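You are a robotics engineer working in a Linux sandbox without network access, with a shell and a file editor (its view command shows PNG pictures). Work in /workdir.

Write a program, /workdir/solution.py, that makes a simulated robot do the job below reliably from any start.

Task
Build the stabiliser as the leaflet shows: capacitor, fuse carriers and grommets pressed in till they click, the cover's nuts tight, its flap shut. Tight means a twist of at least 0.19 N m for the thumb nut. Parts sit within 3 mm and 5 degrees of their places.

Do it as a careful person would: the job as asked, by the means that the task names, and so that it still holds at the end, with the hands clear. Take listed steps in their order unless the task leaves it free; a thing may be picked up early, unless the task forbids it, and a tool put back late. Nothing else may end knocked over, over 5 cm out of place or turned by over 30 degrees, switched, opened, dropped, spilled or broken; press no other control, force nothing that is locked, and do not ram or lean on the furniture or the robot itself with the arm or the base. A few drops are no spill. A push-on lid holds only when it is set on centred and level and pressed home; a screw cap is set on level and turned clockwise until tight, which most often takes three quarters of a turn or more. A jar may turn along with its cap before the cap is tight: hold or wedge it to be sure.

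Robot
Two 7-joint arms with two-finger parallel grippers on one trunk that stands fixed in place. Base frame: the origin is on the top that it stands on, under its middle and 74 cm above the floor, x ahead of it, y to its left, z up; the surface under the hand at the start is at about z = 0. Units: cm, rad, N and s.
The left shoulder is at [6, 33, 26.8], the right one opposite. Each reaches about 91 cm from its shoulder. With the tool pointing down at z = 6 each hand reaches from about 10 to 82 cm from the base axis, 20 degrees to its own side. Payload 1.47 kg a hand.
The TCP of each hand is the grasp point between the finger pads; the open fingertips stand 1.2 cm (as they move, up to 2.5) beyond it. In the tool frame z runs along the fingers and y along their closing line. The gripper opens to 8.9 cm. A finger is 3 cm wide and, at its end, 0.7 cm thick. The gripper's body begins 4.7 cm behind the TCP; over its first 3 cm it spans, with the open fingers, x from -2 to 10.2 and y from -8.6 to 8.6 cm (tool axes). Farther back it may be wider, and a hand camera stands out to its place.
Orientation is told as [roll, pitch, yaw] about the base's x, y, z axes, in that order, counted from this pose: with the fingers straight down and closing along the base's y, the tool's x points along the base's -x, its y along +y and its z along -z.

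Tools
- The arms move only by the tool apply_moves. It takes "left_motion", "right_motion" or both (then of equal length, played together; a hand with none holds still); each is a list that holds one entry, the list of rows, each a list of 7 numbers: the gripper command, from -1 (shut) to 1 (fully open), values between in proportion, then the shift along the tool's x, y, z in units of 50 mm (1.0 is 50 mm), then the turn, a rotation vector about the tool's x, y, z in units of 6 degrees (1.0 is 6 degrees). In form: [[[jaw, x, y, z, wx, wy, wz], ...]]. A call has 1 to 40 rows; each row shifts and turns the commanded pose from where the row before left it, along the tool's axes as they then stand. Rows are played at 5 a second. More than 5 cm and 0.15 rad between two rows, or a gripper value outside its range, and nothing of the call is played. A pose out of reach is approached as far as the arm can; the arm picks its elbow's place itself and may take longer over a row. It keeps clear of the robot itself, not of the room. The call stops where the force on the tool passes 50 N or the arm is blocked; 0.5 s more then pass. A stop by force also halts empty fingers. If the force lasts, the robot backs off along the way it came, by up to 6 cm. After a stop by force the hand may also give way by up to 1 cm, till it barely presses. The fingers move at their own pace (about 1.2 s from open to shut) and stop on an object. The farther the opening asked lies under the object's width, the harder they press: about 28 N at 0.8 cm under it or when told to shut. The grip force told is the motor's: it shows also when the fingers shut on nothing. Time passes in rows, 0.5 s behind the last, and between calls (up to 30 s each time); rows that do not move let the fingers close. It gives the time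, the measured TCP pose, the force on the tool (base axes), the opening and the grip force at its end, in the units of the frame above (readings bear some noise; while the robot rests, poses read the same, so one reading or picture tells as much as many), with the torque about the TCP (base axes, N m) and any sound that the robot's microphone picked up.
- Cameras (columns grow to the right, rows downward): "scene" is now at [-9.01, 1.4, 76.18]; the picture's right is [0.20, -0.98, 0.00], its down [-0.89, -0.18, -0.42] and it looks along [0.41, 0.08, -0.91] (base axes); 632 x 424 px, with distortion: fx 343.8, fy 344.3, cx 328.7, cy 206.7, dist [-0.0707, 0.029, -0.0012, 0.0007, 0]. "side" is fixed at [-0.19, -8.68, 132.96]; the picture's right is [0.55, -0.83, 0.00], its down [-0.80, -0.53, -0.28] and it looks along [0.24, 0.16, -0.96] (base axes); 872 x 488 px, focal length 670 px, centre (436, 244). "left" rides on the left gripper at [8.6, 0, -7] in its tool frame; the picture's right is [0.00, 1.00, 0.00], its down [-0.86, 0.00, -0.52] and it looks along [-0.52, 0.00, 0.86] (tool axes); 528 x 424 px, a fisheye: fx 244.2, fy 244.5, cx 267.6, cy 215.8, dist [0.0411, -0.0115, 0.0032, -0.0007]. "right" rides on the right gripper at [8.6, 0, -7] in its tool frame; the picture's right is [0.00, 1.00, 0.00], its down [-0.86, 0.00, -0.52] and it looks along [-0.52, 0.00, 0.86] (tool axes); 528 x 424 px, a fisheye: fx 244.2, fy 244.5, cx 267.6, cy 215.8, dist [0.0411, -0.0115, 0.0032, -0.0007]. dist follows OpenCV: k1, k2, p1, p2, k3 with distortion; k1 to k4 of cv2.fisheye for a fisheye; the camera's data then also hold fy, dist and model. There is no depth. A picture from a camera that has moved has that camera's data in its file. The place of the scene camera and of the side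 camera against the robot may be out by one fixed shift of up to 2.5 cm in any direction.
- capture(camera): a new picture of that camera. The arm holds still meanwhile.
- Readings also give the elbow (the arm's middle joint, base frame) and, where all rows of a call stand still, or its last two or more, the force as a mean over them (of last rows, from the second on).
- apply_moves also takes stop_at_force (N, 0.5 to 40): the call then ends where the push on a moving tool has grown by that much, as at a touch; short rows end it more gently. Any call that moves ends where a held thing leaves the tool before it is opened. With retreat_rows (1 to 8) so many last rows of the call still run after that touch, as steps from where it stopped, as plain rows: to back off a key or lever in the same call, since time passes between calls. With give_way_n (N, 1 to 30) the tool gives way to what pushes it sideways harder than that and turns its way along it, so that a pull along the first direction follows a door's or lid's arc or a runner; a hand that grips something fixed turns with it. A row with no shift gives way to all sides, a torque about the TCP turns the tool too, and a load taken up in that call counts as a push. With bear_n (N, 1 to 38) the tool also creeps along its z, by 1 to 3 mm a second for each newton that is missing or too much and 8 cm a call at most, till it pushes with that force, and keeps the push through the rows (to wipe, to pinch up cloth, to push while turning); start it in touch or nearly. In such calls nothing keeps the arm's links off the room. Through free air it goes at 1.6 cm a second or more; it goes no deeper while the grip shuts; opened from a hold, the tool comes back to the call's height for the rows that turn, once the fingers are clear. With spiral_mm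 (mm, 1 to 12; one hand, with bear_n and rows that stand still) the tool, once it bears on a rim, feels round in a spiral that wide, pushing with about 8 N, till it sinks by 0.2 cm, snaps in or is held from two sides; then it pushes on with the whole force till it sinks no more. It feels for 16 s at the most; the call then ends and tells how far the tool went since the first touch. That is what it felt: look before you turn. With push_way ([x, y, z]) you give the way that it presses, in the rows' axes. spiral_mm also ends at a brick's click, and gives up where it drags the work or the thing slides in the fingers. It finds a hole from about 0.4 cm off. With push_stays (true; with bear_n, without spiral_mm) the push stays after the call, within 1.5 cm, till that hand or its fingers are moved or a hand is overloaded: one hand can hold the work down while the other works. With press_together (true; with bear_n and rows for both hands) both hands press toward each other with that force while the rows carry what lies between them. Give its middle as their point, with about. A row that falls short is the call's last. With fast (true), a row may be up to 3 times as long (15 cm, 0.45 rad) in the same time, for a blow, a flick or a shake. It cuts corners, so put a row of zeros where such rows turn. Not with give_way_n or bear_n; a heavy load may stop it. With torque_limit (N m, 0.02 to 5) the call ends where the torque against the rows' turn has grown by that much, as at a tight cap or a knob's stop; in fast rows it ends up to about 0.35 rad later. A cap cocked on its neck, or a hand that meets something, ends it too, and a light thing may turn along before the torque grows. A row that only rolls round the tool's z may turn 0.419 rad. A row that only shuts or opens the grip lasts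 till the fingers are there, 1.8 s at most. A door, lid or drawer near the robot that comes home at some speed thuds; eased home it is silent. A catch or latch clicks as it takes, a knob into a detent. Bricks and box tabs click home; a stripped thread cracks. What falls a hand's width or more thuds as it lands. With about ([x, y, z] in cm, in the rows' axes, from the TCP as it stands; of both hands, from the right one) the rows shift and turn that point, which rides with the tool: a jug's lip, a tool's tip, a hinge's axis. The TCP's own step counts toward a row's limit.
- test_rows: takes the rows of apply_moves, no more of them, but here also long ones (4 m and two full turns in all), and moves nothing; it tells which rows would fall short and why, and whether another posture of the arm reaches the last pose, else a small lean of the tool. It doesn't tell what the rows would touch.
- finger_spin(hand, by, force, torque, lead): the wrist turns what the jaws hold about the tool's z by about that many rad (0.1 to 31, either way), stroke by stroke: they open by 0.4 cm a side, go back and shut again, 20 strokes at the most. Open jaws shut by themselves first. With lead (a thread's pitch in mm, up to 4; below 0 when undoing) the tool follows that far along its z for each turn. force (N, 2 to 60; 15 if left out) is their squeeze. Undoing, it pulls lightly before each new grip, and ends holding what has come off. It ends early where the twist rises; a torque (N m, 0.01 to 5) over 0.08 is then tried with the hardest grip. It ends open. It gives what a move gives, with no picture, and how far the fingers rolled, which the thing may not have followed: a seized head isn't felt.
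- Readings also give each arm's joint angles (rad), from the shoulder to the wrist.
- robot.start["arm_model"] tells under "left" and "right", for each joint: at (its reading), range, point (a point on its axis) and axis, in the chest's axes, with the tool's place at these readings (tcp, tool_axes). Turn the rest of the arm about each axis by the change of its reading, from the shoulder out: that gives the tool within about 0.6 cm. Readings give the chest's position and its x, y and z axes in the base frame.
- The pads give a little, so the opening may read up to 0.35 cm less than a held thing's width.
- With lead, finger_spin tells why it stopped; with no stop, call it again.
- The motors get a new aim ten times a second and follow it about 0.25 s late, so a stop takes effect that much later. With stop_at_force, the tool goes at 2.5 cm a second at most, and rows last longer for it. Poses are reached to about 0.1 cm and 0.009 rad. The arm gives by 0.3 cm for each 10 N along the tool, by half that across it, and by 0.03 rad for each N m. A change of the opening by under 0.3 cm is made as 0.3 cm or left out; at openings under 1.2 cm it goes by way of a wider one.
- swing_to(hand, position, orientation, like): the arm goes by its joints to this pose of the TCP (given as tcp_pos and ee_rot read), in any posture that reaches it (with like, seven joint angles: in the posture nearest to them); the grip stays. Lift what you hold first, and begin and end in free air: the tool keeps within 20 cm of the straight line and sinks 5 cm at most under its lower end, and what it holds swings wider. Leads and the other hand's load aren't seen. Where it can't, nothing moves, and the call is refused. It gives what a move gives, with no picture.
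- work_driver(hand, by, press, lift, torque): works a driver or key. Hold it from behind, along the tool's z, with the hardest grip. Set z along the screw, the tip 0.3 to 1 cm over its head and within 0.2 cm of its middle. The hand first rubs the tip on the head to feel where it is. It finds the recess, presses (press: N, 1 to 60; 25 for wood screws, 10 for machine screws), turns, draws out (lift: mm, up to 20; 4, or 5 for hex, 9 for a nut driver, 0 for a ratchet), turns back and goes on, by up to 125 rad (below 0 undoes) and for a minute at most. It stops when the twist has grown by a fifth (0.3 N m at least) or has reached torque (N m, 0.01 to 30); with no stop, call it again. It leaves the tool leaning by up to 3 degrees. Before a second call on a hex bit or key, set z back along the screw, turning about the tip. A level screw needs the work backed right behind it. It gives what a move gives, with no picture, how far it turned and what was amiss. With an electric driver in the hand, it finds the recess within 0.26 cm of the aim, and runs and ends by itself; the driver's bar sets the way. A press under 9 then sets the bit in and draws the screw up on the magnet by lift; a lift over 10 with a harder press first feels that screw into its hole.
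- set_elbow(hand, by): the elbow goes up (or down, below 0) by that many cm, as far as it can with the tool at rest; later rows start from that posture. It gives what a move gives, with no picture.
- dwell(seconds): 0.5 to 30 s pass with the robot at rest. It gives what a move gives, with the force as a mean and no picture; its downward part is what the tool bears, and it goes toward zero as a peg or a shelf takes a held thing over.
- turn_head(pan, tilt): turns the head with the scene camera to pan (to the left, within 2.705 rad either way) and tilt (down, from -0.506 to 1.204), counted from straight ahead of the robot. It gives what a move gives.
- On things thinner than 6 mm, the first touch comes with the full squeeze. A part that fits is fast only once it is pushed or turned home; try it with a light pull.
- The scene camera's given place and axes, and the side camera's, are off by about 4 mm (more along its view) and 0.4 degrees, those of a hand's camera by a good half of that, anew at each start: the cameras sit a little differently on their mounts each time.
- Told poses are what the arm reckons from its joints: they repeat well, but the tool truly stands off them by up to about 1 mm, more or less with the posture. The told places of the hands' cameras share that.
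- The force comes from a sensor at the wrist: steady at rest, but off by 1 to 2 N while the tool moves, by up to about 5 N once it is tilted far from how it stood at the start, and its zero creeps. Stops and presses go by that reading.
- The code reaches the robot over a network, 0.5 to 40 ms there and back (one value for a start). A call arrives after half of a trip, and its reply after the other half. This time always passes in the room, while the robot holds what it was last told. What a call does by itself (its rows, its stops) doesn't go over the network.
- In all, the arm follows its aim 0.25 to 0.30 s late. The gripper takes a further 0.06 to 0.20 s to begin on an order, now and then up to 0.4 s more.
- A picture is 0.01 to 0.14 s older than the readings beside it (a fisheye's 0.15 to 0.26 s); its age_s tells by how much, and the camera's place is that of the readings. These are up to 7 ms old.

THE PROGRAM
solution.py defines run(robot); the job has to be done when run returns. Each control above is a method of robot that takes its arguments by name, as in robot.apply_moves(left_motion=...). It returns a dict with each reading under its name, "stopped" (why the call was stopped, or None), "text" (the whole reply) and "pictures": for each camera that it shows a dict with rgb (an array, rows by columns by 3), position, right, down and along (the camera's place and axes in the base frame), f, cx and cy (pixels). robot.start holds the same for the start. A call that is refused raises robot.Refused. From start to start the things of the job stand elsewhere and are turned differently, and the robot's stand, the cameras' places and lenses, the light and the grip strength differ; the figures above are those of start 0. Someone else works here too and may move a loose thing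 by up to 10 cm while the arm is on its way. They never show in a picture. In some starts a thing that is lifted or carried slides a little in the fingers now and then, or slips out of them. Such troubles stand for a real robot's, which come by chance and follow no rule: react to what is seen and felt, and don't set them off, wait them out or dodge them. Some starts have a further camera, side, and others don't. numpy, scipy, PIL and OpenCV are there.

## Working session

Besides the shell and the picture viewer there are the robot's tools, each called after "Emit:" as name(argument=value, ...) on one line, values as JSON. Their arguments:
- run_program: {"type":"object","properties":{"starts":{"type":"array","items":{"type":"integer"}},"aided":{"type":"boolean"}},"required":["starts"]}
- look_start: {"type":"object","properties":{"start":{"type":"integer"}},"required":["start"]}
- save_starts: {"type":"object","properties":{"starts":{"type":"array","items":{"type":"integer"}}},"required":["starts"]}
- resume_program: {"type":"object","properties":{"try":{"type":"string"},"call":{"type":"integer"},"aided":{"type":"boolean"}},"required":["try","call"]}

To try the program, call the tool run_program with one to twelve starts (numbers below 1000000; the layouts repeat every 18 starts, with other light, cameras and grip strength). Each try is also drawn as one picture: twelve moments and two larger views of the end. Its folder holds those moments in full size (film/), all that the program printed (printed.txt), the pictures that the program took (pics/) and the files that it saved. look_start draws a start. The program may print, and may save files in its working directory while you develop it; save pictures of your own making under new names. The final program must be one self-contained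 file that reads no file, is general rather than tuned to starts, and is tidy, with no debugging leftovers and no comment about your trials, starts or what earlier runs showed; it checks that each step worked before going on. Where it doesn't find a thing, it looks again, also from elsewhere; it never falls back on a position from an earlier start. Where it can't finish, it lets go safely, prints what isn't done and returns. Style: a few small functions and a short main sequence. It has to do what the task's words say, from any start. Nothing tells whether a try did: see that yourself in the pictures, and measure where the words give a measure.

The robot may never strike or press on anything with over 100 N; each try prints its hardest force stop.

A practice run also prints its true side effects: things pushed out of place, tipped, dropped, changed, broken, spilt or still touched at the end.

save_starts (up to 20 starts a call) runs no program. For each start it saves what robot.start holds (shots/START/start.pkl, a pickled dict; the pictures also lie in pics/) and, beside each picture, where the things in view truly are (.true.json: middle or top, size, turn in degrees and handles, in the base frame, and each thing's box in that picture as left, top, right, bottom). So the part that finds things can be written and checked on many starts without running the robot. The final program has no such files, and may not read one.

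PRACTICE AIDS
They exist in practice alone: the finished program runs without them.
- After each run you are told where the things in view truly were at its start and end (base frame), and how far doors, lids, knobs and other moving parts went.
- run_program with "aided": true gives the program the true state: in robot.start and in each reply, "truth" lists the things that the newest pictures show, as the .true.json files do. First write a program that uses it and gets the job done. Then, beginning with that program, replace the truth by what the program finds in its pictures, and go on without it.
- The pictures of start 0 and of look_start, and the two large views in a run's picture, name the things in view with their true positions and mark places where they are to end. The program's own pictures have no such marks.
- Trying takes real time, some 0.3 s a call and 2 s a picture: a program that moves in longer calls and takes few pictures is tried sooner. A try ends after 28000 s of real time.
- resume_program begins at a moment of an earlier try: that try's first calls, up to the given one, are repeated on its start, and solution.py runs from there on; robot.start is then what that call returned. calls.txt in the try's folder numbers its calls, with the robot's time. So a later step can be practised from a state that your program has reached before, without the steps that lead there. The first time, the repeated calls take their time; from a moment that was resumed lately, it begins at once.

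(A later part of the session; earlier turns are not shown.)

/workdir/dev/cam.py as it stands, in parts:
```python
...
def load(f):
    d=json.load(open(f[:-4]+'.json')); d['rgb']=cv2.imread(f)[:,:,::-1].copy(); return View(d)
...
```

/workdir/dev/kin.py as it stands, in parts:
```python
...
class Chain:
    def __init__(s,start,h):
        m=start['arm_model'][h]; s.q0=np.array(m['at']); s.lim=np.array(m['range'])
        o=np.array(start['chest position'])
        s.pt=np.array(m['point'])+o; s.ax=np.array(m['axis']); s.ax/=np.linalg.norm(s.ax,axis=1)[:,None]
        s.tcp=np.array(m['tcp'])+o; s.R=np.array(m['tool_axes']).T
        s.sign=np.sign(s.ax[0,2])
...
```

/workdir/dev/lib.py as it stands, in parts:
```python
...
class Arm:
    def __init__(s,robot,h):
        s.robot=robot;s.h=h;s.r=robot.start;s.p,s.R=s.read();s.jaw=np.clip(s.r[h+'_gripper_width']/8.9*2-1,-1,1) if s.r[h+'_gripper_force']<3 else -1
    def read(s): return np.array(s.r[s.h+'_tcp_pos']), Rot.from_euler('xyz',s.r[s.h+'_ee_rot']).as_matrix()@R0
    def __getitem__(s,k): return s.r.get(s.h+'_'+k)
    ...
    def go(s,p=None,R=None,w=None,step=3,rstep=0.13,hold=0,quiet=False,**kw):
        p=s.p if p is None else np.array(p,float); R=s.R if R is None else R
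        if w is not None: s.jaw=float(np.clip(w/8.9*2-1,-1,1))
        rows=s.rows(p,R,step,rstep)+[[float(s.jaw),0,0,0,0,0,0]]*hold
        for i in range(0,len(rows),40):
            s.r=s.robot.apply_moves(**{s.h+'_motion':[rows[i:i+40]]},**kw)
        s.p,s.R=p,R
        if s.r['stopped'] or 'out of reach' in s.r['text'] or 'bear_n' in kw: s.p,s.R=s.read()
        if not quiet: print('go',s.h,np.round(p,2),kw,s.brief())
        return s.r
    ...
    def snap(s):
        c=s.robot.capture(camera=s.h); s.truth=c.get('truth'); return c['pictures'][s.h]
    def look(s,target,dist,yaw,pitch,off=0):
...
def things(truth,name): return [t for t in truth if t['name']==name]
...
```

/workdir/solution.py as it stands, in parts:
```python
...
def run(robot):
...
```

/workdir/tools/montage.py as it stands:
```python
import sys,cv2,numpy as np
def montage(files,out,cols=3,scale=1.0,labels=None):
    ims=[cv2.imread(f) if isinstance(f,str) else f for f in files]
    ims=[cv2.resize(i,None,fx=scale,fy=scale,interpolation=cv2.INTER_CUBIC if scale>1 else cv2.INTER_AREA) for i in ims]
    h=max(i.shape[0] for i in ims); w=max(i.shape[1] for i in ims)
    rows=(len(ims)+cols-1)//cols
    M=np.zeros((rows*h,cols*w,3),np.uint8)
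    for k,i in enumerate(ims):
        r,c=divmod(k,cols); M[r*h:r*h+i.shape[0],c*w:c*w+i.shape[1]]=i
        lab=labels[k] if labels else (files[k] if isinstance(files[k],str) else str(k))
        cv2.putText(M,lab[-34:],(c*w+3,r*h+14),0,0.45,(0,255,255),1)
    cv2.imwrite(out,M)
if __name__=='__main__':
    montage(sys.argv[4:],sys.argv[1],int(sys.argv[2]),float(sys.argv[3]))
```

View /workdir/v/m.png

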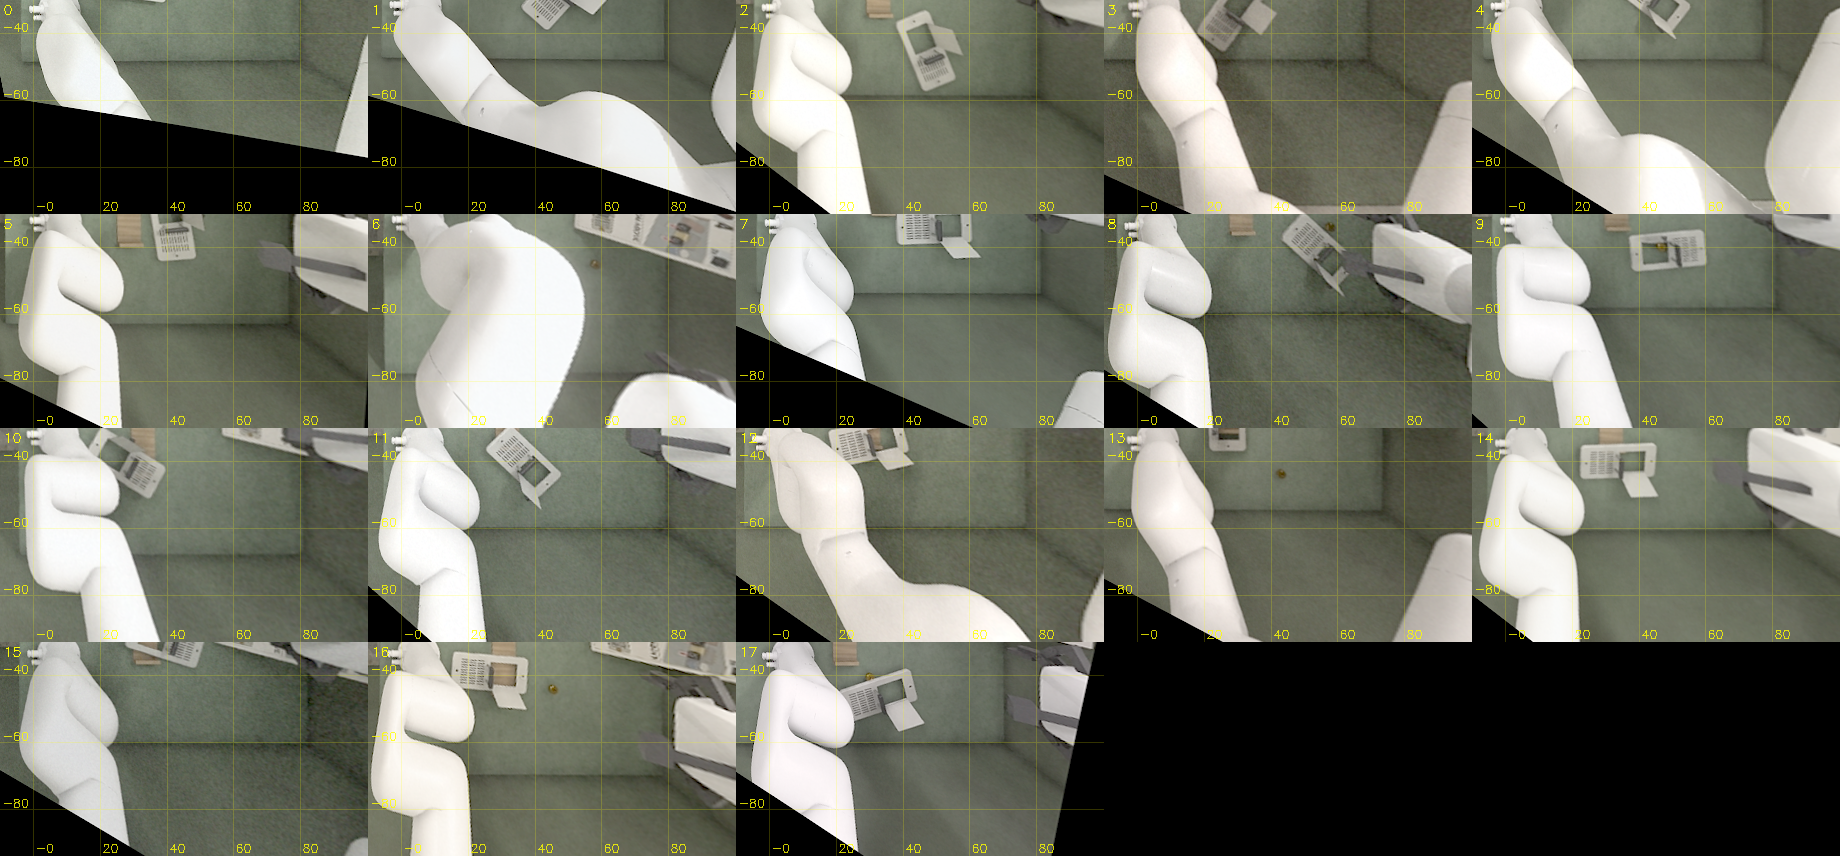

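```bash
cd /workdir; cat > src/a_shapes.py <<'E'
"""Builds the voltage stabiliser of the leaflet.

The hand cameras map the table and find each part by matching a small solid model to their
pictures. A part is then picked up, checked in the fingers and put in its place; one that lies
the wrong way up is first stood up on a free patch of table. Lengths are in cm, poses are 4 x 4
matrices, and most functions take whole stacks of poses at once.
"""
import itertools

import cv2
import numpy as np
from scipy import ndimage
from scipy.optimize import least_squares
from scipy.spatial import cKDTree
from scipy.spatial.transform import Rotation


class Trouble(Exception):
    """A step did not go as planned."""


# ---------------------------------------------------------------------------- poses

inv = np.linalg.inv
norm = np.linalg.norm
DOWN = np.diag([-1.0, 1, -1, 1])


def shift(x=0, y=0, z=0):
    offset = np.stack(np.broadcast_arrays(x, y, z), -1)
    pose = np.tile(np.eye(4), offset.shape[:-1] + (1, 1))
    pose[..., :3, 3] = offset
    return pose


def turn(axis, degrees):
    return nudge(np.radians(degrees)[..., None] * np.eye(6)[3 + "xyz".index(axis)])


def nudge(step):
    """The pose of a shift and a rotation vector, six numbers in all."""
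    step = np.asarray(step, float)
    pose = shift(step[..., 0], step[..., 1], step[..., 2])
    pose[..., :3, :3] = Rotation.from_rotvec(step[..., 3:].reshape(-1, 3)).as_matrix().reshape(step.shape[:-1] + (3, 3))
    return pose


def step_of(pose):
    """The reverse of nudge."""
    spin = Rotation.from_matrix(pose[..., :3, :3].reshape(-1, 3, 3)).as_rotvec()
    return np.concatenate([pose[..., :3, 3], spin.reshape(pose.shape[:-2] + (3,))], -1)


def chain(*stacks):
    """Every product of one pose from each stack."""
    result = np.eye(4)[None]
    for stack in stacks:
        result = (result[:, None] @ np.reshape(stack, (-1, 4, 4))).reshape(-1, 4, 4)
    return result


def place(pose, points):
    return np.asarray(points, float) @ np.swapaxes(pose[..., :3, :3], -1, -2) + pose[..., None, :3, 3]


def origin(pose):
    return pose[..., :3, 3]


def around(count):
    return turn("z", np.arange(count) * 360 / count)


# ---------------------------------------------------------------------------- shapes

def box(colour, x, y, z):
    return colour, *zip(x, y, z), False


def disc(colour, x, y, radius, z):
    return colour, (x - radius, y - radius, z[0]), (x + radius, y + radius, z[1]), True


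def span(middle, half):
    return middle - half, middle + half


class Solid:
    """A shape made of coloured boxes and upright cylinders."""

    def __init__(self, *pieces):
        self.pieces = pieces
        self.colours, low, high, is_round = zip(*pieces)
        low, high = np.minimum(low, high), np.maximum(low, high)
        self.middle, self.half, self.round = (high + low) / 2, (high - low) / 2, np.array(is_round)
        self.corners = np.array(list(itertools.product(*zip(low.min(0), high.max(0)))))
        self.centre = self.corners.mean(0)

    def distance(self, points):
        """How far the points are outside the shape."""
        offset = abs(points[..., None, :] - self.middle)
        out = offset - self.half
        radial = norm(offset[..., :2], axis=-1, keepdims=True) - self.half[:, :1]
        out[..., :2] = np.where(self.round[:, None], radial * [1, 0] - [0, 99], out[..., :2])
        return (norm(np.maximum(out, 0), axis=-1) + np.minimum(out.max(-1), 0)).min(-1)

    def balls(self, least=0.0):
        """Balls (x, y, z, radius) that fill the shape."""
        rows = []
        for middle, half in zip(self.middle, self.half):
            radius = max(half.min(), least)
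            room = np.maximum(half - radius, 0)
            steps = [np.linspace(-r, r, int(np.ceil(1.3 * r / radius)) + 1) for r in room]
            rows += [[*(middle + offset), radius] for offset in itertools.product(*steps)]
        return np.array(rows)


def fingertip(opening):
    """How far the fingers reach beyond the TCP."""
    return np.sqrt(5.8 ** 2 - (opening / 2 - 0.8) ** 2) - 3.3


def gripper(opening):
    tip, pad = fingertip(opening), opening / 2
    fingers = [box("black", span(0, x), (side * (pad + near), side * (pad + far)), (tip - back, tip - front))
               for side in (-1, 1)
               for x, near, far, front, back in ((1.5, 0, 0.7, 0, 0.8), (1.5, 0, 1.25, 0.8, 4),
                                                 (1, 0.2, 3, 4, 6.4), (1, 1.3, 4.7, 6, 8.6))]
    return Solid(*fingers,
                 box("white", span(0, 3), span(0, 5.8), (-11, -4.4)), box("white", span(0, 4.3), span(0, 5.5), (-17, -9)),
                 box("white", (-6.6, -2.6), span(0, 2.6), (-13.6, -7.1)),
                 box("black", (6.8, 11.2), span(0, 2.2), (-10.2, -5.8)), box("black", (3, 8.5), span(0, 1.9), (-13.3, -8.5)))
E
cat > src/c_pictures.py <<'E'
# ---------------------------------------------------------------------------- pictures

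class View:
    """A picture with its camera. Colours are told as logarithms, against the green of the table."""

    def __init__(self, picture):
        self.told = shift(*picture["position"])
        axes = np.transpose([picture["right"], picture["down"], picture["along"]])
        self.told[:3, :3] = Rotation.from_matrix(axes).as_matrix()
        self.pose = self.told
        self.focus = np.array([picture["f"], picture.get("fy", picture["f"])])
        self.centre = np.array([picture["cx"], picture["cy"]])
        self.bend, self.fisheye = picture.get("dist", np.zeros(5)), picture.get("model") == "fisheye"
        self.rgb = np.asarray(picture["rgb"], np.float32)
        self.size = np.array(self.rgb.shape[1::-1])
        smooth = np.log(cv2.GaussianBlur(self.rgb, (0, 0), 0.8) + 8)
        self.table = self.table_colour(smooth)
        self.colour = (smooth - self.table) @ TONES.T
        self.green = (abs(self.colour[..., 1]) < 0.07) & (abs(self.colour[..., 2]) < 0.09)

    def table_colour(self, smooth):
        pixels = smooth[::3, ::3].reshape(-1, 3)
        tone = pixels @ TONES.T
        pick = tone[:, 1] > np.percentile(tone[:, 1], 70)
        for _ in range(5):
            pick = norm(tone[:, 1:] - np.median(tone[pick, 1:], 0), axis=1) < 0.06
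        return np.median(pixels[pick], 0)

    def project(self, points):
        """Pixels of points; what lies behind the camera goes far outside the picture."""
        local = (points - origin(self.pose)) @ self.pose[:3, :3]
        off_axis = np.hypot(local[..., 0], local[..., 1]) + 1e-9
        angle = np.arctan2(off_axis, local[..., 2])
        k, r = self.bend, angle if self.fisheye else np.tan(np.minimum(angle, 1.5))
        s = r * r
        r = r * (1 + s * (k[0] + s * (k[1] + s * (k[2] + s * k[3]))) if self.fisheye else 1 + s * (k[0] + s * k[1]))
        return local[..., :2] * (np.where(angle < 1.2, r, 9) / off_axis)[..., None] * self.focus + self.centre

    def rays(self, pixels):
        """Directions of a hand camera's pixels."""
        flat = (pixels - self.centre) / self.focus
        angle = r = norm(flat, axis=-1, keepdims=True) + 1e-9
        for _ in range(6):
            angle = r / np.polyval([*self.bend[::-1], 1], angle * angle)
        return np.concatenate([flat / r * np.sin(angle), np.cos(angle)], -1) @ self.pose[:3, :3].T

    def read(self, image, pixels):
        """The image's values at the nearest pixels, zero outside it."""
        inside = ((pixels >= 0) & (pixels < self.size - 1)).all(-1)
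        index = np.where(inside[..., None], pixels + 0.5, 0).astype(int)
        values = image[index[..., 1], index[..., 0]]
        values[~inside] = 0
        return values


TONES = np.array([[1 / 3, 1 / 3, 1 / 3], [-0.5, 1, -0.5], [0.5, 0, -0.5]], np.float32)
E
cat > src/e_room.py <<'E'
# ---------------------------------------------------------------------------- the room

CELL = 0.5
FLOOR = np.stack(np.meshgrid(np.arange(-3, 72, CELL), np.arange(-80, 64, CELL), [0.0], indexing="ij"), -1)[:, :, 0]
LEVELS = np.array([0.3, 1, 1.7, 2.5, 3.5, 4.7, 6, 7.5, 9, 12, 15, 18, 21, 24, 28])
MAST = Solid(disc("black", 0, 0, 6, (0, 2)), box("black", (-4, 5), span(0, 4), (0, 12)),
             box("black", (-6, 3), span(0, 3), (0, 70)), box("black", (-16, 0), span(0, 9), (66, 90)))


def crease(views, along, across, axis):
    """Where a dark line runs over the green: the foot of a wall, or None."""
    grid = np.zeros((len(across), len(along), 3))
    grid[..., axis], grid[..., 1 - axis] = across[:, None], along
    dips = []
    for view in views:
        pixels = view.project(grid)
        light = np.where(view.read(view.colour[..., 1] > -0.12, pixels), view.read(view.colour[..., 0], pixels), np.nan)
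        dips.append(np.roll(light, 5, 0) + np.roll(light, -5, 0) - 2 * light)
    dips = np.ma.masked_invalid(np.hstack(dips)[5:-5])
    depth = np.where(dips.count(1) > 20, np.ma.median(dips, 1).filled(0), 0)
    return across[5 + depth.argmax()] if depth.max() > 0.15 else None


class Room:
    """What the arms have to keep clear of: walls, known things, and a height map of all the rest."""

    def __init__(self):
        self.right, self.back = -99.0, 99.0
        self.free = np.zeros(FLOOR.shape[:2] + LEVELS.shape, bool)
        self.things = {}
        self.index()

    def find_walls(self, views, doubt):
        right = crease(views, np.arange(-2, 65, 0.5), np.arange(-100, -40, 0.4), 1)
        back = crease(views, np.arange(-70, -25, 0.5), np.arange(55, 100, 0.4), 0)
        self.right = self.right if right is None else right + doubt
        self.back = self.back if back is None else back - doubt

    def carve(self, view):
        """Frees the space through which the view sees bare table."""
        bare = ndimage.binary_erosion(view.green)
        for k, z in enumerate(LEVELS):
            self.free[..., k] |= view.read(bare, view.project(FLOOR + [0, 0, z]))

    def index(self):
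        self.height = np.where(self.free.any(2), LEVELS[self.free.argmax(2)], LEVELS[-1]) * ~self.free[..., 0]
        lower = ndimage.minimum_filter(self.height, 3)
        skin = [FLOOR[(self.height >= z) & (lower < z) | (self.height == z)] + [0, 0, z] for z in LEVELS]
        self.tree = cKDTree(np.vstack(skin + [[[0, 0, -9]]]))

    def gap(self, centres, radii, without=None):
        """The least clearance of each set of balls, up to 3 cm."""
        near = np.minimum.reduce([centres[..., 2], centres[..., 1] - self.right, self.back - centres[..., 0], radii + 3 + 0 * centres[..., 0]])
        low = centres[..., 2] - radii < LEVELS[-1] + 3
        near[low] = np.minimum(near[low], self.tree.query(centres[low], distance_upper_bound=radii.max() + 3)[0])
        for name, (solid, pose) in [("mast", (MAST, np.eye(4))), *self.things.items()]:
            local = place(inv(pose), centres)
            close = norm(np.maximum(abs(local - solid.centre) - solid.corners[-1] + solid.centre, 0), axis=-1) < near
            if name != without and close.any():
                near[close] = np.minimum(near[close], solid.distance(local[close]))
        return (near - radii).min(-1)
E
cat > src/f_arm.py <<'E'
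# ---------------------------------------------------------------------------- the arms

OPEN = 8.9
# The right arm stretched upright, from its shoulder: link, the two ends of a rod, and its radius with a margin.
LINKS = [(0, (0, 0, -24), (0, 0, -2), 7), (2, (0, 7, 0), (0, 7, 11.5), 6.2), (2, (0, 0, 2), (0, 0, 23), 5.8),
         (3, (2, 1, 26), (5.2, 2, 29.3), 6), (4, (5.2, -6.5, 29.3), (-2.5, -6.5, 37.5), 6),
         (4, (-2.5, 0, 37.5), (-2.5, 0, 49), 5.7), (5, (-2.5, -4, 54), (-2.5, -5.5, 63.5), 5.5),
         (6, (-2.5, 2, 63.5), (-10.1, 0, 61), 5.5), (6, (-10.1, 0, 64), (-10.1, 0, 71), 5.5)]
SEEDS = [(swivel, lean) for swivel in (0, -0.6, 0.6, -1.2, 1.2) for lean in (-0.5, 0.5)]


class Arm:
    """One arm: its kinematics, its clearances and its motions."""

    def __init__(self, robot, side, room):
        self.robot, self.side, self.room, self.other = robot, side, room, None
        model, chest = robot.start["arm_model"][side], np.array(robot.start["chest position"])
        self.zero, self.limits = np.array(model["at"]), np.array(model["range"])
        self.points = np.array(model["point"]) + chest
        self.axes = np.array(model["axis"]) / norm(model["axis"], axis=1, keepdims=True)
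        self.twists = np.zeros((7, 4, 4))
        self.twists[:, :3, :3] = np.cross(np.eye(3), self.axes[:, None])
        self.twists[:, :3, 3] = np.cross(self.points, self.axes)
        self.tool = shift(*(model["tcp"] + chest))
        self.tool[:3, :3] = Rotation.from_matrix(np.transpose(model["tool_axes"])).as_matrix()
        self.sense = np.sign(self.axes[0, 2])
        rods = [(link, point * [1, self.sense, 1] + self.points[0], radius) for link, a, b, radius in LINKS
                for point in np.linspace(a, b, int(norm(np.subtract(a, b)) / 5) + 2)]
        self.link, centres, self.radii = map(np.array, zip(*rods))
        self.centres = place(inv(self.frames(np.zeros(7))[self.link]), centres[:, None])
        self.take(robot.start)
        self.opening, self.load, self.mount = self.width, np.zeros((0, 4)), np.eye(4)

    def take(self, reply):
        self.reply = reply
        self.pose = shift(*reply[self.side + "_tcp_pos"]) @ DOWN
        self.pose[:3, :3] = Rotation.from_euler("xyz", reply[self.side + "_ee_rot"]).as_matrix() @ DOWN[:3, :3]
        self.joints = np.array(reply[self.side + "_joint angles"])
        self.width, self.force = reply[self.side + "_gripper_width"], np.array(reply[self.side + "_force"])

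    def frames(self, joints):
        """How each link is displaced at these joint angles."""
        frames = [np.broadcast_to(np.eye(4), joints.shape[:-1] + (4, 4))]
        for twist, angle in zip(self.twists, np.moveaxis(joints - self.zero, -1, 0)[..., None, None]):
            frames.append(frames[-1] @ (np.eye(4) + np.sin(angle) * twist + (1 - np.cos(angle)) * (twist @ twist)))
        return np.stack(frames, -3)

    def solve(self, goals, joints, rounds=25):
        """The joint angles nearest to the given ones that reach the goals, and whether they do."""
        for _ in range(rounds):
            frames = self.frames(joints)
            tool = frames[:, 7] @ self.tool
            axes = (frames[:, :7, :3, :3] @ self.axes[..., None])[..., 0]
            levers = origin(tool)[:, None] - place(frames[:, :7], self.points[:, None])[:, :, 0]
            jacobian = np.concatenate([np.cross(axes, levers) / 30, axes], -1)
            spin = step_of(goals @ np.swapaxes(tool, 1, 2))[:, 3:]
            error = np.hstack([(origin(goals) - origin(tool)) / 30, spin])
            step = (jacobian @ np.linalg.solve(np.swapaxes(jacobian, 1, 2) @ jacobian + 1e-3 * np.eye(6), error[..., None]))[..., 0]
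            joints = joints + step / np.maximum(1, 2.5 * abs(step).max(1, keepdims=True))
        return joints, norm(error, axis=1) < 0.004

    def slack(self, joints):
        return np.minimum(joints - self.limits[:, 0], self.limits[:, 1] - joints).min(-1)

    def body(self, joints):
        return place(self.frames(joints)[..., self.link, :, :], self.centres)[..., 0, :]

    def hand(self, opening=None):
        """Balls that fill the gripper and what it holds, in the tool's frame."""
        return np.vstack([gripper(max(self.width, 0) if opening is None else opening).balls(), self.load])

    def gap(self, joints, hand=None):
        """The clearance of the arm in these postures; the hand is kept off the room too if it is given."""
        balls = gripper(4.0).balls(1.5) if hand is None else hand
        body, tips = self.body(joints), place(self.frames(joints)[:, 7] @ self.tool, balls[:, :3])
        centres, radii = np.concatenate([body, tips], 1), np.r_[self.radii, balls[:, 3]]
        outer, inner = np.r_[self.link >= 6, np.ones(len(balls), bool)], self.link <= 2
        other, palm = self.other, gripper(OPEN).balls(3)
        theirs = np.vstack([other.body(other.joints), place(other.pose, palm[:, :3])])
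        gaps = [self.room.gap(body[:, self.link >= 2], self.radii[self.link >= 2]),
                between(centres, radii, theirs[None], np.r_[other.radii, palm[:, 3]] + 1),
                between(centres[:, outer], radii[outer], body[:, inner], self.radii[inner])]
        return np.min(gaps + ([] if hand is None else [self.room.gap(tips, balls[:, 3])]), 0)

    def rate(self, joints, reached):
        """How awkward these postures are; infinite where they will not do."""
        cost = np.full(len(joints), np.inf)
        good = reached & (self.slack(joints) > 0.12)
        if good.any():
            gap, joints = self.gap(joints[good]), joints[good]
            cost[good] = (np.where(gap > 0, 0.4 * (3 - gap), np.inf) + 0.4 * abs(joints[:, 2]) + 0.15 * abs(joints[:, 4])
                          + 3 * np.maximum(0.5 - self.slack(joints), 0) + 3 * np.maximum(0.5 - joints[:, [3, 5]].min(1), 0))
        return cost

    def postures(self, *stages):
        """For each series of poses the best posture to begin it in, and its cost."""
        wrist = place(stages[0], [[0, 0, -25]])[:, 0] - self.points[0]
        bearing = np.arctan2(wrist[:, 1], wrist[:, 0])
        roll = bearing - np.arctan2(stages[0][:, 1, 1], stages[0][:, 0, 1]) - np.pi / 2
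        seeds = np.zeros((len(SEEDS), len(wrist), 7)) + [0, 0, 0, 1.8, 0, 1.4, 0]
        for seed, (swivel, lean) in zip(seeds, SEEDS):
            seed[:, 0], seed[:, 1], seed[:, 2], seed[:, 6] = self.sense * bearing + swivel, lean, -swivel, self.sense * roll
        first, reached = self.solve(np.tile(stages[0], (len(SEEDS), 1, 1)), seeds.reshape(-1, 7))
        joints = first = (first + np.pi) % (2 * np.pi) - np.pi
        cost = self.rate(first, reached)
        for stage in stages[1:]:
            joints, reached = self.solve(np.tile(stage, (len(SEEDS), 1, 1)), joints, 8)
            cost = np.maximum(cost, self.rate(joints, reached & np.isfinite(cost)))
        cost = (cost + 0.1 * norm(first - self.joints, axis=1)).reshape(len(SEEDS), -1)
        return first.reshape(seeds.shape)[cost.argmin(0), np.arange(len(wrist))], cost.min(0)

    def passable(self, start, end):
        """Whether the arm can swing straight between two postures."""
        share = np.linspace(0, 1, int(abs(end - start).max() / 0.06) + 3)[:, None]
        path = start + share * (end - start)
        gaps, track = self.gap(path, self.hand()), origin(self.frames(path)[:, 7] @ self.tool)
        straight = track[0] + share * (track[-1] - track[0])
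        return (gaps.min() > min(1.5, gaps[0] - 0.15, gaps[-1] - 0.15) and norm(track - straight, axis=1).max() < 17
                and track[:, 2].min() > straight[:, 2].min() - 4)

    def route(self, end):
        """Postures that lead to the given one through free air."""
        if self.passable(self.joints, end):
            return [end]
        ends = np.array([self.joints, end])
        tools = self.frames(ends)[:, 7] @ self.tool
        for rise in (6, 14):
            (up, over), reached = self.solve(shift(z=rise) @ tools, ends)
            detours = (up + over) / 2 + np.random.default_rng(0).normal(size=(150, 7)) * np.linspace(0, 0.6, 150)[:, None]
            detours = detours[(self.slack(detours) > 0.1) & (self.gap(detours, self.hand()) > 1.5)]
            routes = [[via, end] for via in detours[:8]] + [[up, over, end]] + [[up, via, over, end] for via in detours[:25]]
            for route in routes:
                if self.slack(np.array(route)).min() > 0.05 and all(map(self.passable, [self.joints] + route, route)):
                    return route
        raise Trouble("the arm finds no free way")

    def travel(self, goal, joints):
        """Swings to a pose, in the given posture."""
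        for via in self.route(joints):
            pose = goal if via is joints else self.frames(via)[7] @ self.tool
            angles = Rotation.from_matrix((pose @ DOWN)[:3, :3]).as_euler("xyz")
            try:
                self.take(self.robot.swing_to(hand=self.side, position=origin(pose).tolist(),
                                              orientation=angles.tolist(), like=via.tolist()))
            except self.robot.Refused as refusal:
                raise Trouble("the arm cannot swing there") from refusal
            if self.reply["stopped"]:
                raise Trouble("the swing was stopped")

    def line(self, goal, opening=None, pace=2.5, pause=1, **options):
        """Moves the tool straight to a pose, by pace cm a row. Tells whether it got there unhindered."""
        self.opening = self.opening if opening is None else opening
        step = step_of(inv(self.pose) @ goal)
        count = int(min(max(norm(step[:3]) / pace, norm(step[3:]) / 0.1), 36)) + 1
        shifts = Rotation.from_rotvec(np.arange(count)[:, None] / count * step[3:]).inv().apply(step[:3] / count)
        jaw = float(np.clip(2 * self.opening / OPEN - 1, -1, 1))
        rows = [[jaw, *(row / 5).tolist(), *(np.degrees(step[3:]) / count / 6).tolist()] for row in shifts]
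        self.take(self.robot.apply_moves(**{self.side + "_motion": [rows + [[jaw] + [0] * 6] * pause]}, **options))
        return not self.reply["stopped"] and "out of reach" not in self.reply["text"]

    def grip(self, opening):
        self.opening = opening
        row = [float(np.clip(2 * opening / OPEN - 1, -1, 1))] + [0] * 6
        self.take(self.robot.apply_moves(**{self.side + "_motion": [[row] * 3]}))

    def picture(self):
        view = View(self.robot.capture(camera=self.side)["pictures"][self.side])
        view.pose, view.tool, view.opening = view.told @ self.mount, self.pose, self.width
        return view


def between(centres, radii, others, other_radii):
    """The least gap between two sets of balls."""
    squares = (centres ** 2).sum(-1)[..., None] + (others ** 2).sum(-1)[:, None] - 2 * centres @ np.swapaxes(others, 1, 2)
    return (np.sqrt(abs(squares)) - radii[:, None] - other_radii).min((1, 2))
E
cat > tools/build.py <<'E'
import glob
open('/workdir/prog.py','w').write('\n\n'.join(open(f).read() for f in sorted(glob.glob('/workdir/src/*.py'))))
E
cat > dev/fake.py <<'E'
import sys,pickle; sys.path[:0]=['/workdir','/workdir/dev','/workdir/tools']
from prog import *
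from montage import montage
np.set_printoptions(precision=2,suppress=True,linewidth=170)
class Fake:
    class Refused(Exception): pass
    def __init__(s,n): s.start=pickle.load(open(f'/workdir/shots/{n}/start.pkl','rb'))
def setup(n):
    r=Fake(n); room=Room(); L,R=Arm(r,'left',room),Arm(r,'right',room); L.other,R.other=R,L
    return r,room,L,R
E
python tools/build.py; python - <<'E'
import sys; sys.path.insert(0,'dev')
from fake import *
import time
for n in range(18):
    r,room,L,R=setup(n); v=View(r.start['pictures']['scene']); room.find_walls([v],0)
    print(n,round(room.right,1),round(room.back,1),np.exp(v.table)-8,v.table@TONES.T, v.green.mean().round(2),'arm min y',(R.body(R.joints)[:,1]-R.radii).min().round(1), origin(R.frames(R.joints)[7]@R.tool)-origin(R.pose))
q=np.array([0.443,-0.829,-0.155,2.662,-0.127,1.312,-2.777]); print((R.body(q)[:,1]-R.radii).min())
room.free[:]=True; room.index(); room.right=-54
G=chain(shift(30,np.array([-30,-15,0,15]),12),around(12),turn('y',np.array([-45,0,45])),DOWN)
t=time.time(); q,c=R.postures(G,shift(z=-8)@G); print(time.time()-t); print(c.reshape(4,12,3).transpose(0,2,1).reshape(12,12)); print(q[:12]); print(len(gripper(3).balls()),len(gripper(3).balls(1.5)),len(R.radii))
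E
```

```text
0 -48.4 80.6 [67.16 78.48 59.63] [4.33 0.19 0.05] 0.44 arm min y -40.0 [ 0.02 -0.02  0.03]
1 -48.0 79.4 [59.16 66.69 52.5 ] [4.21 0.16 0.05] 0.45 arm min y -40.0 [-0.02  0.03  0.01]
2 -59.2 81.0 [55.72 61.28 44.44] [4.12 0.18 0.1 ] 0.51 arm min y -50.7 [-0.05  0.01 -0.01]
3 -48.4 69.8 [51.01 52.43 38.35] [4.01 0.14 0.12] 0.47 arm min y -43.1 [-0.01  0.   -0.01]
4 -48.0 78.2 [57.06 61.5  45.5 ] [4.13 0.16 0.1 ] 0.5 arm min y -40.0 [-0.02 -0.06 -0.02]
5 -63.6 77.4 [50.41 55.52 40.22] [4.03 0.18 0.1 ] 0.47 arm min y -57.4 [-0.01 -0.05  0.02]
6 -78.4 80.2 [49.46 53.37 40.92] [4.02 0.15 0.08] 0.47 arm min y -53.0 [-0.02  0.02 -0.  ]
7 -54.0 82.2 [55.71 64.89 52.04] [4.18 0.16 0.03] 0.46 arm min y -47.4 [0.03 0.01 0.06]
8 -60.0 99.0 [47.67 51.96 38.93] [3.99 0.16 0.09] 0.43 arm min y -57.7 [-0.06  0.03 -0.01]
9 -58.8 81.8 [54.   59.62 46.21] [4.11 0.15 0.07] 0.41 arm min y -52.4 [-0.04 -0.04 -0.05]
10 -68.8 81.4 [49.06 54.21 40.87] [4.02 0.16 0.08] 0.44 arm min y -54.9 [-0.01 -0.04 -0.05]
11 -60.4 80.2 [57.27 63.97 49.31] [4.17 0.16 0.07] 0.51 arm min y -52.4 [-0.02  0.02  0.08]
12 -60.0 77.4 [63.37 68.48 51.65] [4.23 0.16 0.09] 0.4 arm min y -42.0 [ 0.01  0.   -0.  ]
13 -55.2 74.2 [48.33 51.36 37.69] [3.98 0.16 0.1 ] 0.47 arm min y -43.5 [ 0.02 -0.04  0.07]
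14 -61.2 99.0 [55.25 60.82 44.87] [4.12 0.17 0.09] 0.48 arm min y -56.6 [ 0.02 -0.04 -0.03]
15 -60.8 83.0 [44.33 51.69 39.72] [3.97 0.18 0.05] 0.49 arm min y -49.2 [-0.04  0.01  0.  ]
16 -70.4 79.8 [52.71 56.17 39.67] [4.04 0.18 0.12] 0.46 arm min y -61.2 [-0.03  0.01 -0.  ]
17 -60.8 71.0 [59.66 65.59 54.17] [4.21 0.13 0.04] 0.57 arm min y -57.5 [-0.01  0.03  0.04]
-53.59475878115801Traceback (most recent call last):
  File "<stdin>", line 10, in <module>
  File "/workdir/prog.py", line 358, in postures
    first, reached = self.solve(np.tile(stages[0], (len(SEEDS), 1, 1)), seeds.reshape(-1, 7))
                     ~~~~~~~~~~^^^^^^^^^^^^^^^^^^^^^^^^^^^^^^^^^^^^^^^^^^^^^^^^^^^^^^^^^^^^^^
  File "/workdir/prog.py", line 311, in solve
    spin = step_of(goals @ np.swapaxes(tool, 1, 2))[:, 3:]
           ~~~~~~~^^^^^^^^^^^^^^^^^^^^^^^^^^^^^^^^^
  File "/workdir/prog.py", line 50, in step_of
    spin = Rotation.from_matrix(pose[..., :3, :3].reshape(-1, 3, 3)).as_rotvec()
           ~~~~~~~~~~~~~~~~~~~~^^^^^^^^^^^^^^^^^^^^^^^^^^^^^^^^^^^^^
  File "scipy/spatial/transform/_rotation.pyx", line 1143, in scipy.spatial.transform._rotation.Rotation.from_matrix
ValueError: Non-positive determinant (left-handed or null coordinate frame) in rotation matrix 17: [[  871.31   -48.89  1577.92]
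 [ -870.41    49.93 -1577.56]
 [  348.59   -20.28   631.97]].
```

```bash
cd /workdir; python - <<'E'
import re
s=open('src/f_arm.py').read()
s=s.replace("step_of(goals @ np.swapaxes(tool, 1, 2))","step_of(goals @ inv(tool))")
s=s.replace("(2, (0, 7, 0), (0, 7, 11.5), 6.2)","(2, (0, 7, 0), (0, 7, 11.5), 6.8)").replace("(4, (5.2, -6.5, 29.3), (-2.5, -6.5, 37.5), 6)","(4, (5.2, -7, 29.3), (-2.5, -7, 37.5), 7)")
s=s.replace("(-2.5, -5.5, 63.5), 5.5)","(-2.5, -5.5, 63.5), 6)")
open('src/f_arm.py','w').write(s)
E
python tools/build.py; python - <<'E'
import sys; sys.path.insert(0,'dev')
from fake import *
import time
r,room,L,R=setup(7)
L.joints=L.postures(chain(shift(28,40,45),turn('z',-90),DOWN))[0][0]; L.pose=L.frames(L.joints)[7]@L.tool; print(L.joints)
room.free[:]=True; room.index(); room.right=-54
G=chain(shift(30,np.array([-30,-15,0,15]),12),around(12),turn('y',np.array([-45,0,45])),DOWN)
t=time.time(); q,c=R.postures(G,shift(z=-8)@G); print(time.time()-t); print(c.reshape(4,12,3).transpose(0,2,1).reshape(12,12)); print(q[:12]); print(len(gripper(3).balls()),len(gripper(3).balls(1.5)),len(R.radii))
import cProfile; cProfile.run('R.postures(G,shift(z=-8)@G)','/tmp/p'); import pstats; pstats.Stats('/tmp/p').sort_stats('tottime').print_stats(8)
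E
```

```text
[-0.31 -0.71 -0.    1.99  0.    1.86  1.26]
0.28291916847229004
[[ inf  inf  inf  inf 1.02 0.36 0.28 0.28 0.32 0.56 1.42  inf]
 [2.36 1.99 1.94 1.89 1.84 1.79 1.75 1.71 1.67 1.65 1.63 1.63]
 [ inf 1.81 1.48 1.39 1.71  inf  inf  inf  inf  inf 1.64 2.24]
 [ inf  inf  inf 1.47 0.56 0.45 0.36 0.27 0.28 0.32 0.39 0.91]
 [0.88 1.64 1.31 1.26 1.21 1.16 1.11 1.06 1.01 0.97 0.92 0.89]
 [0.96 1.27 1.25 1.11 1.11 1.2   inf  inf  inf 1.27 0.77 0.8 ]
 [0.83 1.25  inf 0.79 0.63 0.52 0.42 0.34 0.28 0.31 0.47 0.43]
 [0.08 0.59  inf 0.5  0.45 0.4  0.35 0.3  0.25 0.2  0.15 0.11]
 [0.41 0.58 1.51 1.4  0.97 0.72 1.14 1.58 5.61 0.75 0.42 0.3 ]
 [ inf 0.65 4.41 1.04 0.69 0.55 0.47 0.41  inf 0.35  inf  inf]
 [0.1  0.1  1.19 0.77 0.47 0.42 0.37 0.32 0.27 0.22 0.17 0.13]
 [0.27 0.45  inf 1.28  inf  inf  inf 0.9  3.86 0.86 0.47 0.33]]
[[-0.54 -1.07 -0.06 -2.96 -2.05 -0.4  -1.52]
 [-0.38 -0.79  0.57  2.94  0.49  0.96  2.89]
 [ 0.09  0.09 -0.01  2.34  0.05  1.5  -3.09]
 [-0.3  -1.94  0.47 -2.72  1.11  1.17  2.04]
 [-0.22 -0.73  0.4   2.95  0.33  0.91  2.49]
 [ 1.58  0.24 -1.31  2.37 -0.    1.46  2.8 ]
 [-0.29 -0.79 -0.25 -3.14  0.81  0.9   1.06]
 [-0.22 -0.73  0.4   2.95  0.33  0.91  1.96]
 [-0.9  -0.21  1.38  2.51 -0.23  1.34  2.64]
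 [-0.27 -0.36 -0.21  2.84  0.68  1.16  0.67]
 [-0.22 -0.73  0.4   2.95  0.33  0.91  1.44]
 [ 0.78 -0.22 -0.11  2.71 -0.64  1.29  2.63]]
84 32 35
Thu Dec 24 00:07:00 2026    /tmp/p

         14577 function calls in 0.247 seconds

   Ordered by: internal time
   List reduced from 156 to 8 due to restriction <8>

   ncalls  tottime  percall  cumtime  percall filename:lineno(function)
        4    0.079    0.020    0.088    0.022 /workdir/prog.py:427(between)
       39    0.030    0.001    0.036    0.001 /workdir/prog.py:296(frames)
        2    0.030    0.015    0.139    0.069 /workdir/prog.py:303(solve)
       33    0.019    0.001    0.028    0.001 /workdir/prog.py:48(step_of)
       44    0.016    0.000    0.016    0.000 /workdir/prog.py:62(place)
      277    0.011    0.000    0.011    0.000 {method 'reduce' of 'numpy.ufunc' objects}
```

```bash
cd /workdir; cat > src/g_look.py <<'E'
# ---------------------------------------------------------------------------- looking

SURVEY = {"left": [(28, 10), (40, 34), (22, 28), (12, 10), (42, 8)],
          "right": [(28, -12), (44, -20), (46, -44), (28, -42), (12, -16)]}


def cheapest(arms, goals, extra=0.0, tries=6):
    """Takes one of the arms to the most convenient of the goals. Returns that arm."""
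    plans = []
    for arm in arms:
        hand = arm.hand()
        room = arm.room.gap(place(goals, hand[:, :3]), hand[:, 3])
        free = np.flatnonzero((room > 1.5) & np.isfinite(extra))
        if len(free):
            joints, cost = arm.postures(goals[free])
            cost += np.broadcast_to(extra, len(goals))[free] + (0 if arm.other.parked else 1.5)
            plans += [(cost[k], arm, goals[free[k]], joints[k]) for k in np.argsort(cost)[:tries] if np.isfinite(cost[k])]
    for _, arm, goal, joints in sorted(plans, key=lambda plan: plan[0]):
        try:
            arm.travel(goal, joints)
            return arm
        except Trouble:
            continue
    raise Trouble("no arm can get there")


def park(arm):
    """Takes the arm up and out of the way."""
    if not arm.parked:
        x, y, _ = arm.points[0]
        cheapest([arm], chain(shift(x + np.array([[20], [28]]), y + np.sign(y) * np.array([-8, 0, 8]), 50), around(8), DOWN))
        arm.parked = True


def look(arms, point, distances=(20, 26), pitches=(0, 15, 31, 45), apart=()):
    """Takes a picture of a point, from a side that is in plain sight and unlike those of the views in apart."""
    room, goals, extra = arms[0].room, [], []
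    for distance in distances:
        turned = chain(around(12), turn("y", np.array(pitches)), DOWN)
        sight = (turned @ arms[0].eye @ turn("x", 8))[:, :3, 2]
        eyes = point - distance * sight
        goals.append(shift(*(eyes - origin(turned @ arms[0].eye)).T) @ turned)
        cost = 0.12 * distance + 3 * room.hides(point, eyes)
        for view in apart:
            likeness = -sight @ (origin(view.pose) - point) / norm(origin(view.pose) - point)
            cost = cost + 4 * np.maximum(0, 0.8 - np.arccos(np.clip(likeness, -1, 1)))
        extra.append(cost)
    arm = cheapest(arms, np.vstack(goals), np.concatenate(extra))
    return arm.picture()


def survey(arms):
    """Maps the table from above with both hand cameras."""
    room, views = arms[0].room, []
    for arm in arms:
        park(arm.other)
        for x, y in SURVEY[arm.side]:
            try:
                views.append(look([arm], np.array([x, max(y, room.right + 12), 0]), (29, 35, 44), (23, 38)))
            except Trouble:
                continue
            room.carve(views[-1])
            room.index()
    room.find_walls(views, 0.5)
    return views


def wake(robot):
    """Sets up the arms and takes a first look at the walls with the head."""
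    room = Room()
    left, right = arms = [Arm(robot, side, room) for side in ("left", "right")]
    left.other, right.other = right, left
    views = [View(robot.start["pictures"]["scene"])]
    robot.turn_head(pan=-0.6, tilt=1.05)
    views.append(View(robot.capture(camera="scene")["pictures"]["scene"]))
    room.find_walls(views, 2.5)
    for arm in arms:
        arm.line(shift(z=max(35 - origin(arm.pose)[2], 0)) @ arm.pose, OPEN)
    return arms
E
python - <<'E'
s=open('/workdir/src/f_arm.py').read()
s=s.replace("""        self.opening, self.load, self.mount = self.width, np.zeros((0, 4)), np.eye(4)
""","""        self.opening, self.load, self.parked = self.width, np.zeros((0, 4)), False
        self.eye, self.mount = inv(self.pose) @ View(robot.start["pictures"][side]).told, np.eye(4)
""")
s=s.replace("""        for via in self.route(joints):
""","""        for via in self.route(joints):
            self.parked = False
""")
open('/workdir/src/f_arm.py','w').write(s)
s=open('/workdir/src/e_room.py').read()
s+='''
    def hides(self, point, eyes):
        """Whether something stands between a point and each of the eyes."""
        ways = (eyes - point) / norm(eyes - point, axis=1, keepdims=True)
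        return self.gap(point + ways[:, None] * np.arange(6, 18, 0.5)[:, None], np.array([0.5])) < 0
'''
open('/workdir/src/e_room.py','w').write(s)
E
python tools/build.py
cat > dev/debug.py <<'E'
"""dev only: logs the robot's calls, keeps the truth, saves views"""
import sys,pickle,time,numpy as np
np.set_printoptions(precision=2,suppress=True,linewidth=200)
class Spy:
    def __init__(s,robot): s.r=robot; s.start=robot.start; s.Refused=robot.Refused; s.n=0; s.truth={}; s.last=[]; s.note(robot.start); s.t0=time.time()
    def note(s,r):
        if r.get('truth'):
            s.last=r['truth']
            for t in r['truth']: s.truth[(t['name'],round(t['centre'][0]/2),round(t['centre'][1]/2))]=t
    def __getattr__(s,name):
        f=getattr(s.r,name)
        def call(**k):
            s.n+=1
            try: r=f(**k)
            except s.Refused as e:
                print(f'#{s.n} {name} REFUSED',str(e)[:300],{a:np.round(b,2) for a,b in k.items() if a in('position','like')}); raise
            s.note(r)
            if name in('capture','test_rows'): print(f'#{s.n} {name}',k.get('camera',''),f'({time.time()-s.t0:.0f}s)'); return r
            h=k.get('hand') or ('left' if 'left_motion' in k else 'right')
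            extra=[l[:150] for l in r['text'].split('\n') if l and not l.startswith(('left_','right_','chest','head ','time_s','left joints allow','right joints allow','stopped in','hardest','stops so','truth'))]
            opt={a:b for a,b in k.items() if a not in('hand','left_motion','right_motion','position','orientation','like')}
            dq=f"dq={abs(np.array(k['like'])-r[h+'_joint angles']).max():.2f} q={np.array(r[h+'_joint angles'])}" if 'like' in k else ''
            print(f"#{s.n} {name[:5]} {h[0]} t={r.get('time_s')} p={r[h+'_tcp_pos']} F={r[h+'_force']} w={r[h+'_gripper_width']}",dq,opt or '',('STOP '+r['stopped'][:70]) if r['stopped'] else '',extra or '')
            return r
        return call
E
cat > solution.py <<'E'
import sys; sys.path[:0]=['/workdir','/workdir/dev']
from prog import *
import prog, debug, pickle
def run(robot):
    robot=debug.Spy(robot)
    log=[]; pic=Arm.picture
    def picture(self):
        v=pic(self); log.append(dict(n=robot.n,side=self.side,tool=v.tool,opening=v.opening,tag=tag,truth=robot.last)); return v
    Arm.picture=picture
    arms=wake(robot); room=arms[0].room; print('walls',room.right,room.back)
    tag='survey'; views=survey(arms); print('walls',room.right,room.back)
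    T=list(robot.truth.values())
    for arm in arms[::-1]:
        park(arm.other)
        for t in T:
            c=np.array(t['centre'],float); tag=t['name']; prev=[]
            if tag=='stabiliser case': n=3
            elif tag in('thumb nut','painted cover','capacitor','fuse carrier','cable grommet') and (c[1]>0)==(arm.side=='left'): n=2
            else: continue
            for i in range(n):
                try: prev.append(look([arm],c,(22,28) if tag in('stabiliser case','painted cover') else (19,25),apart=prev))
                except Trouble as e: print('trouble',tag,c,e); break
    pickle.dump(dict(log=log,truth=T,height=room.height),open('log.pkl','wb'))
E
```

```text
(no output)
```

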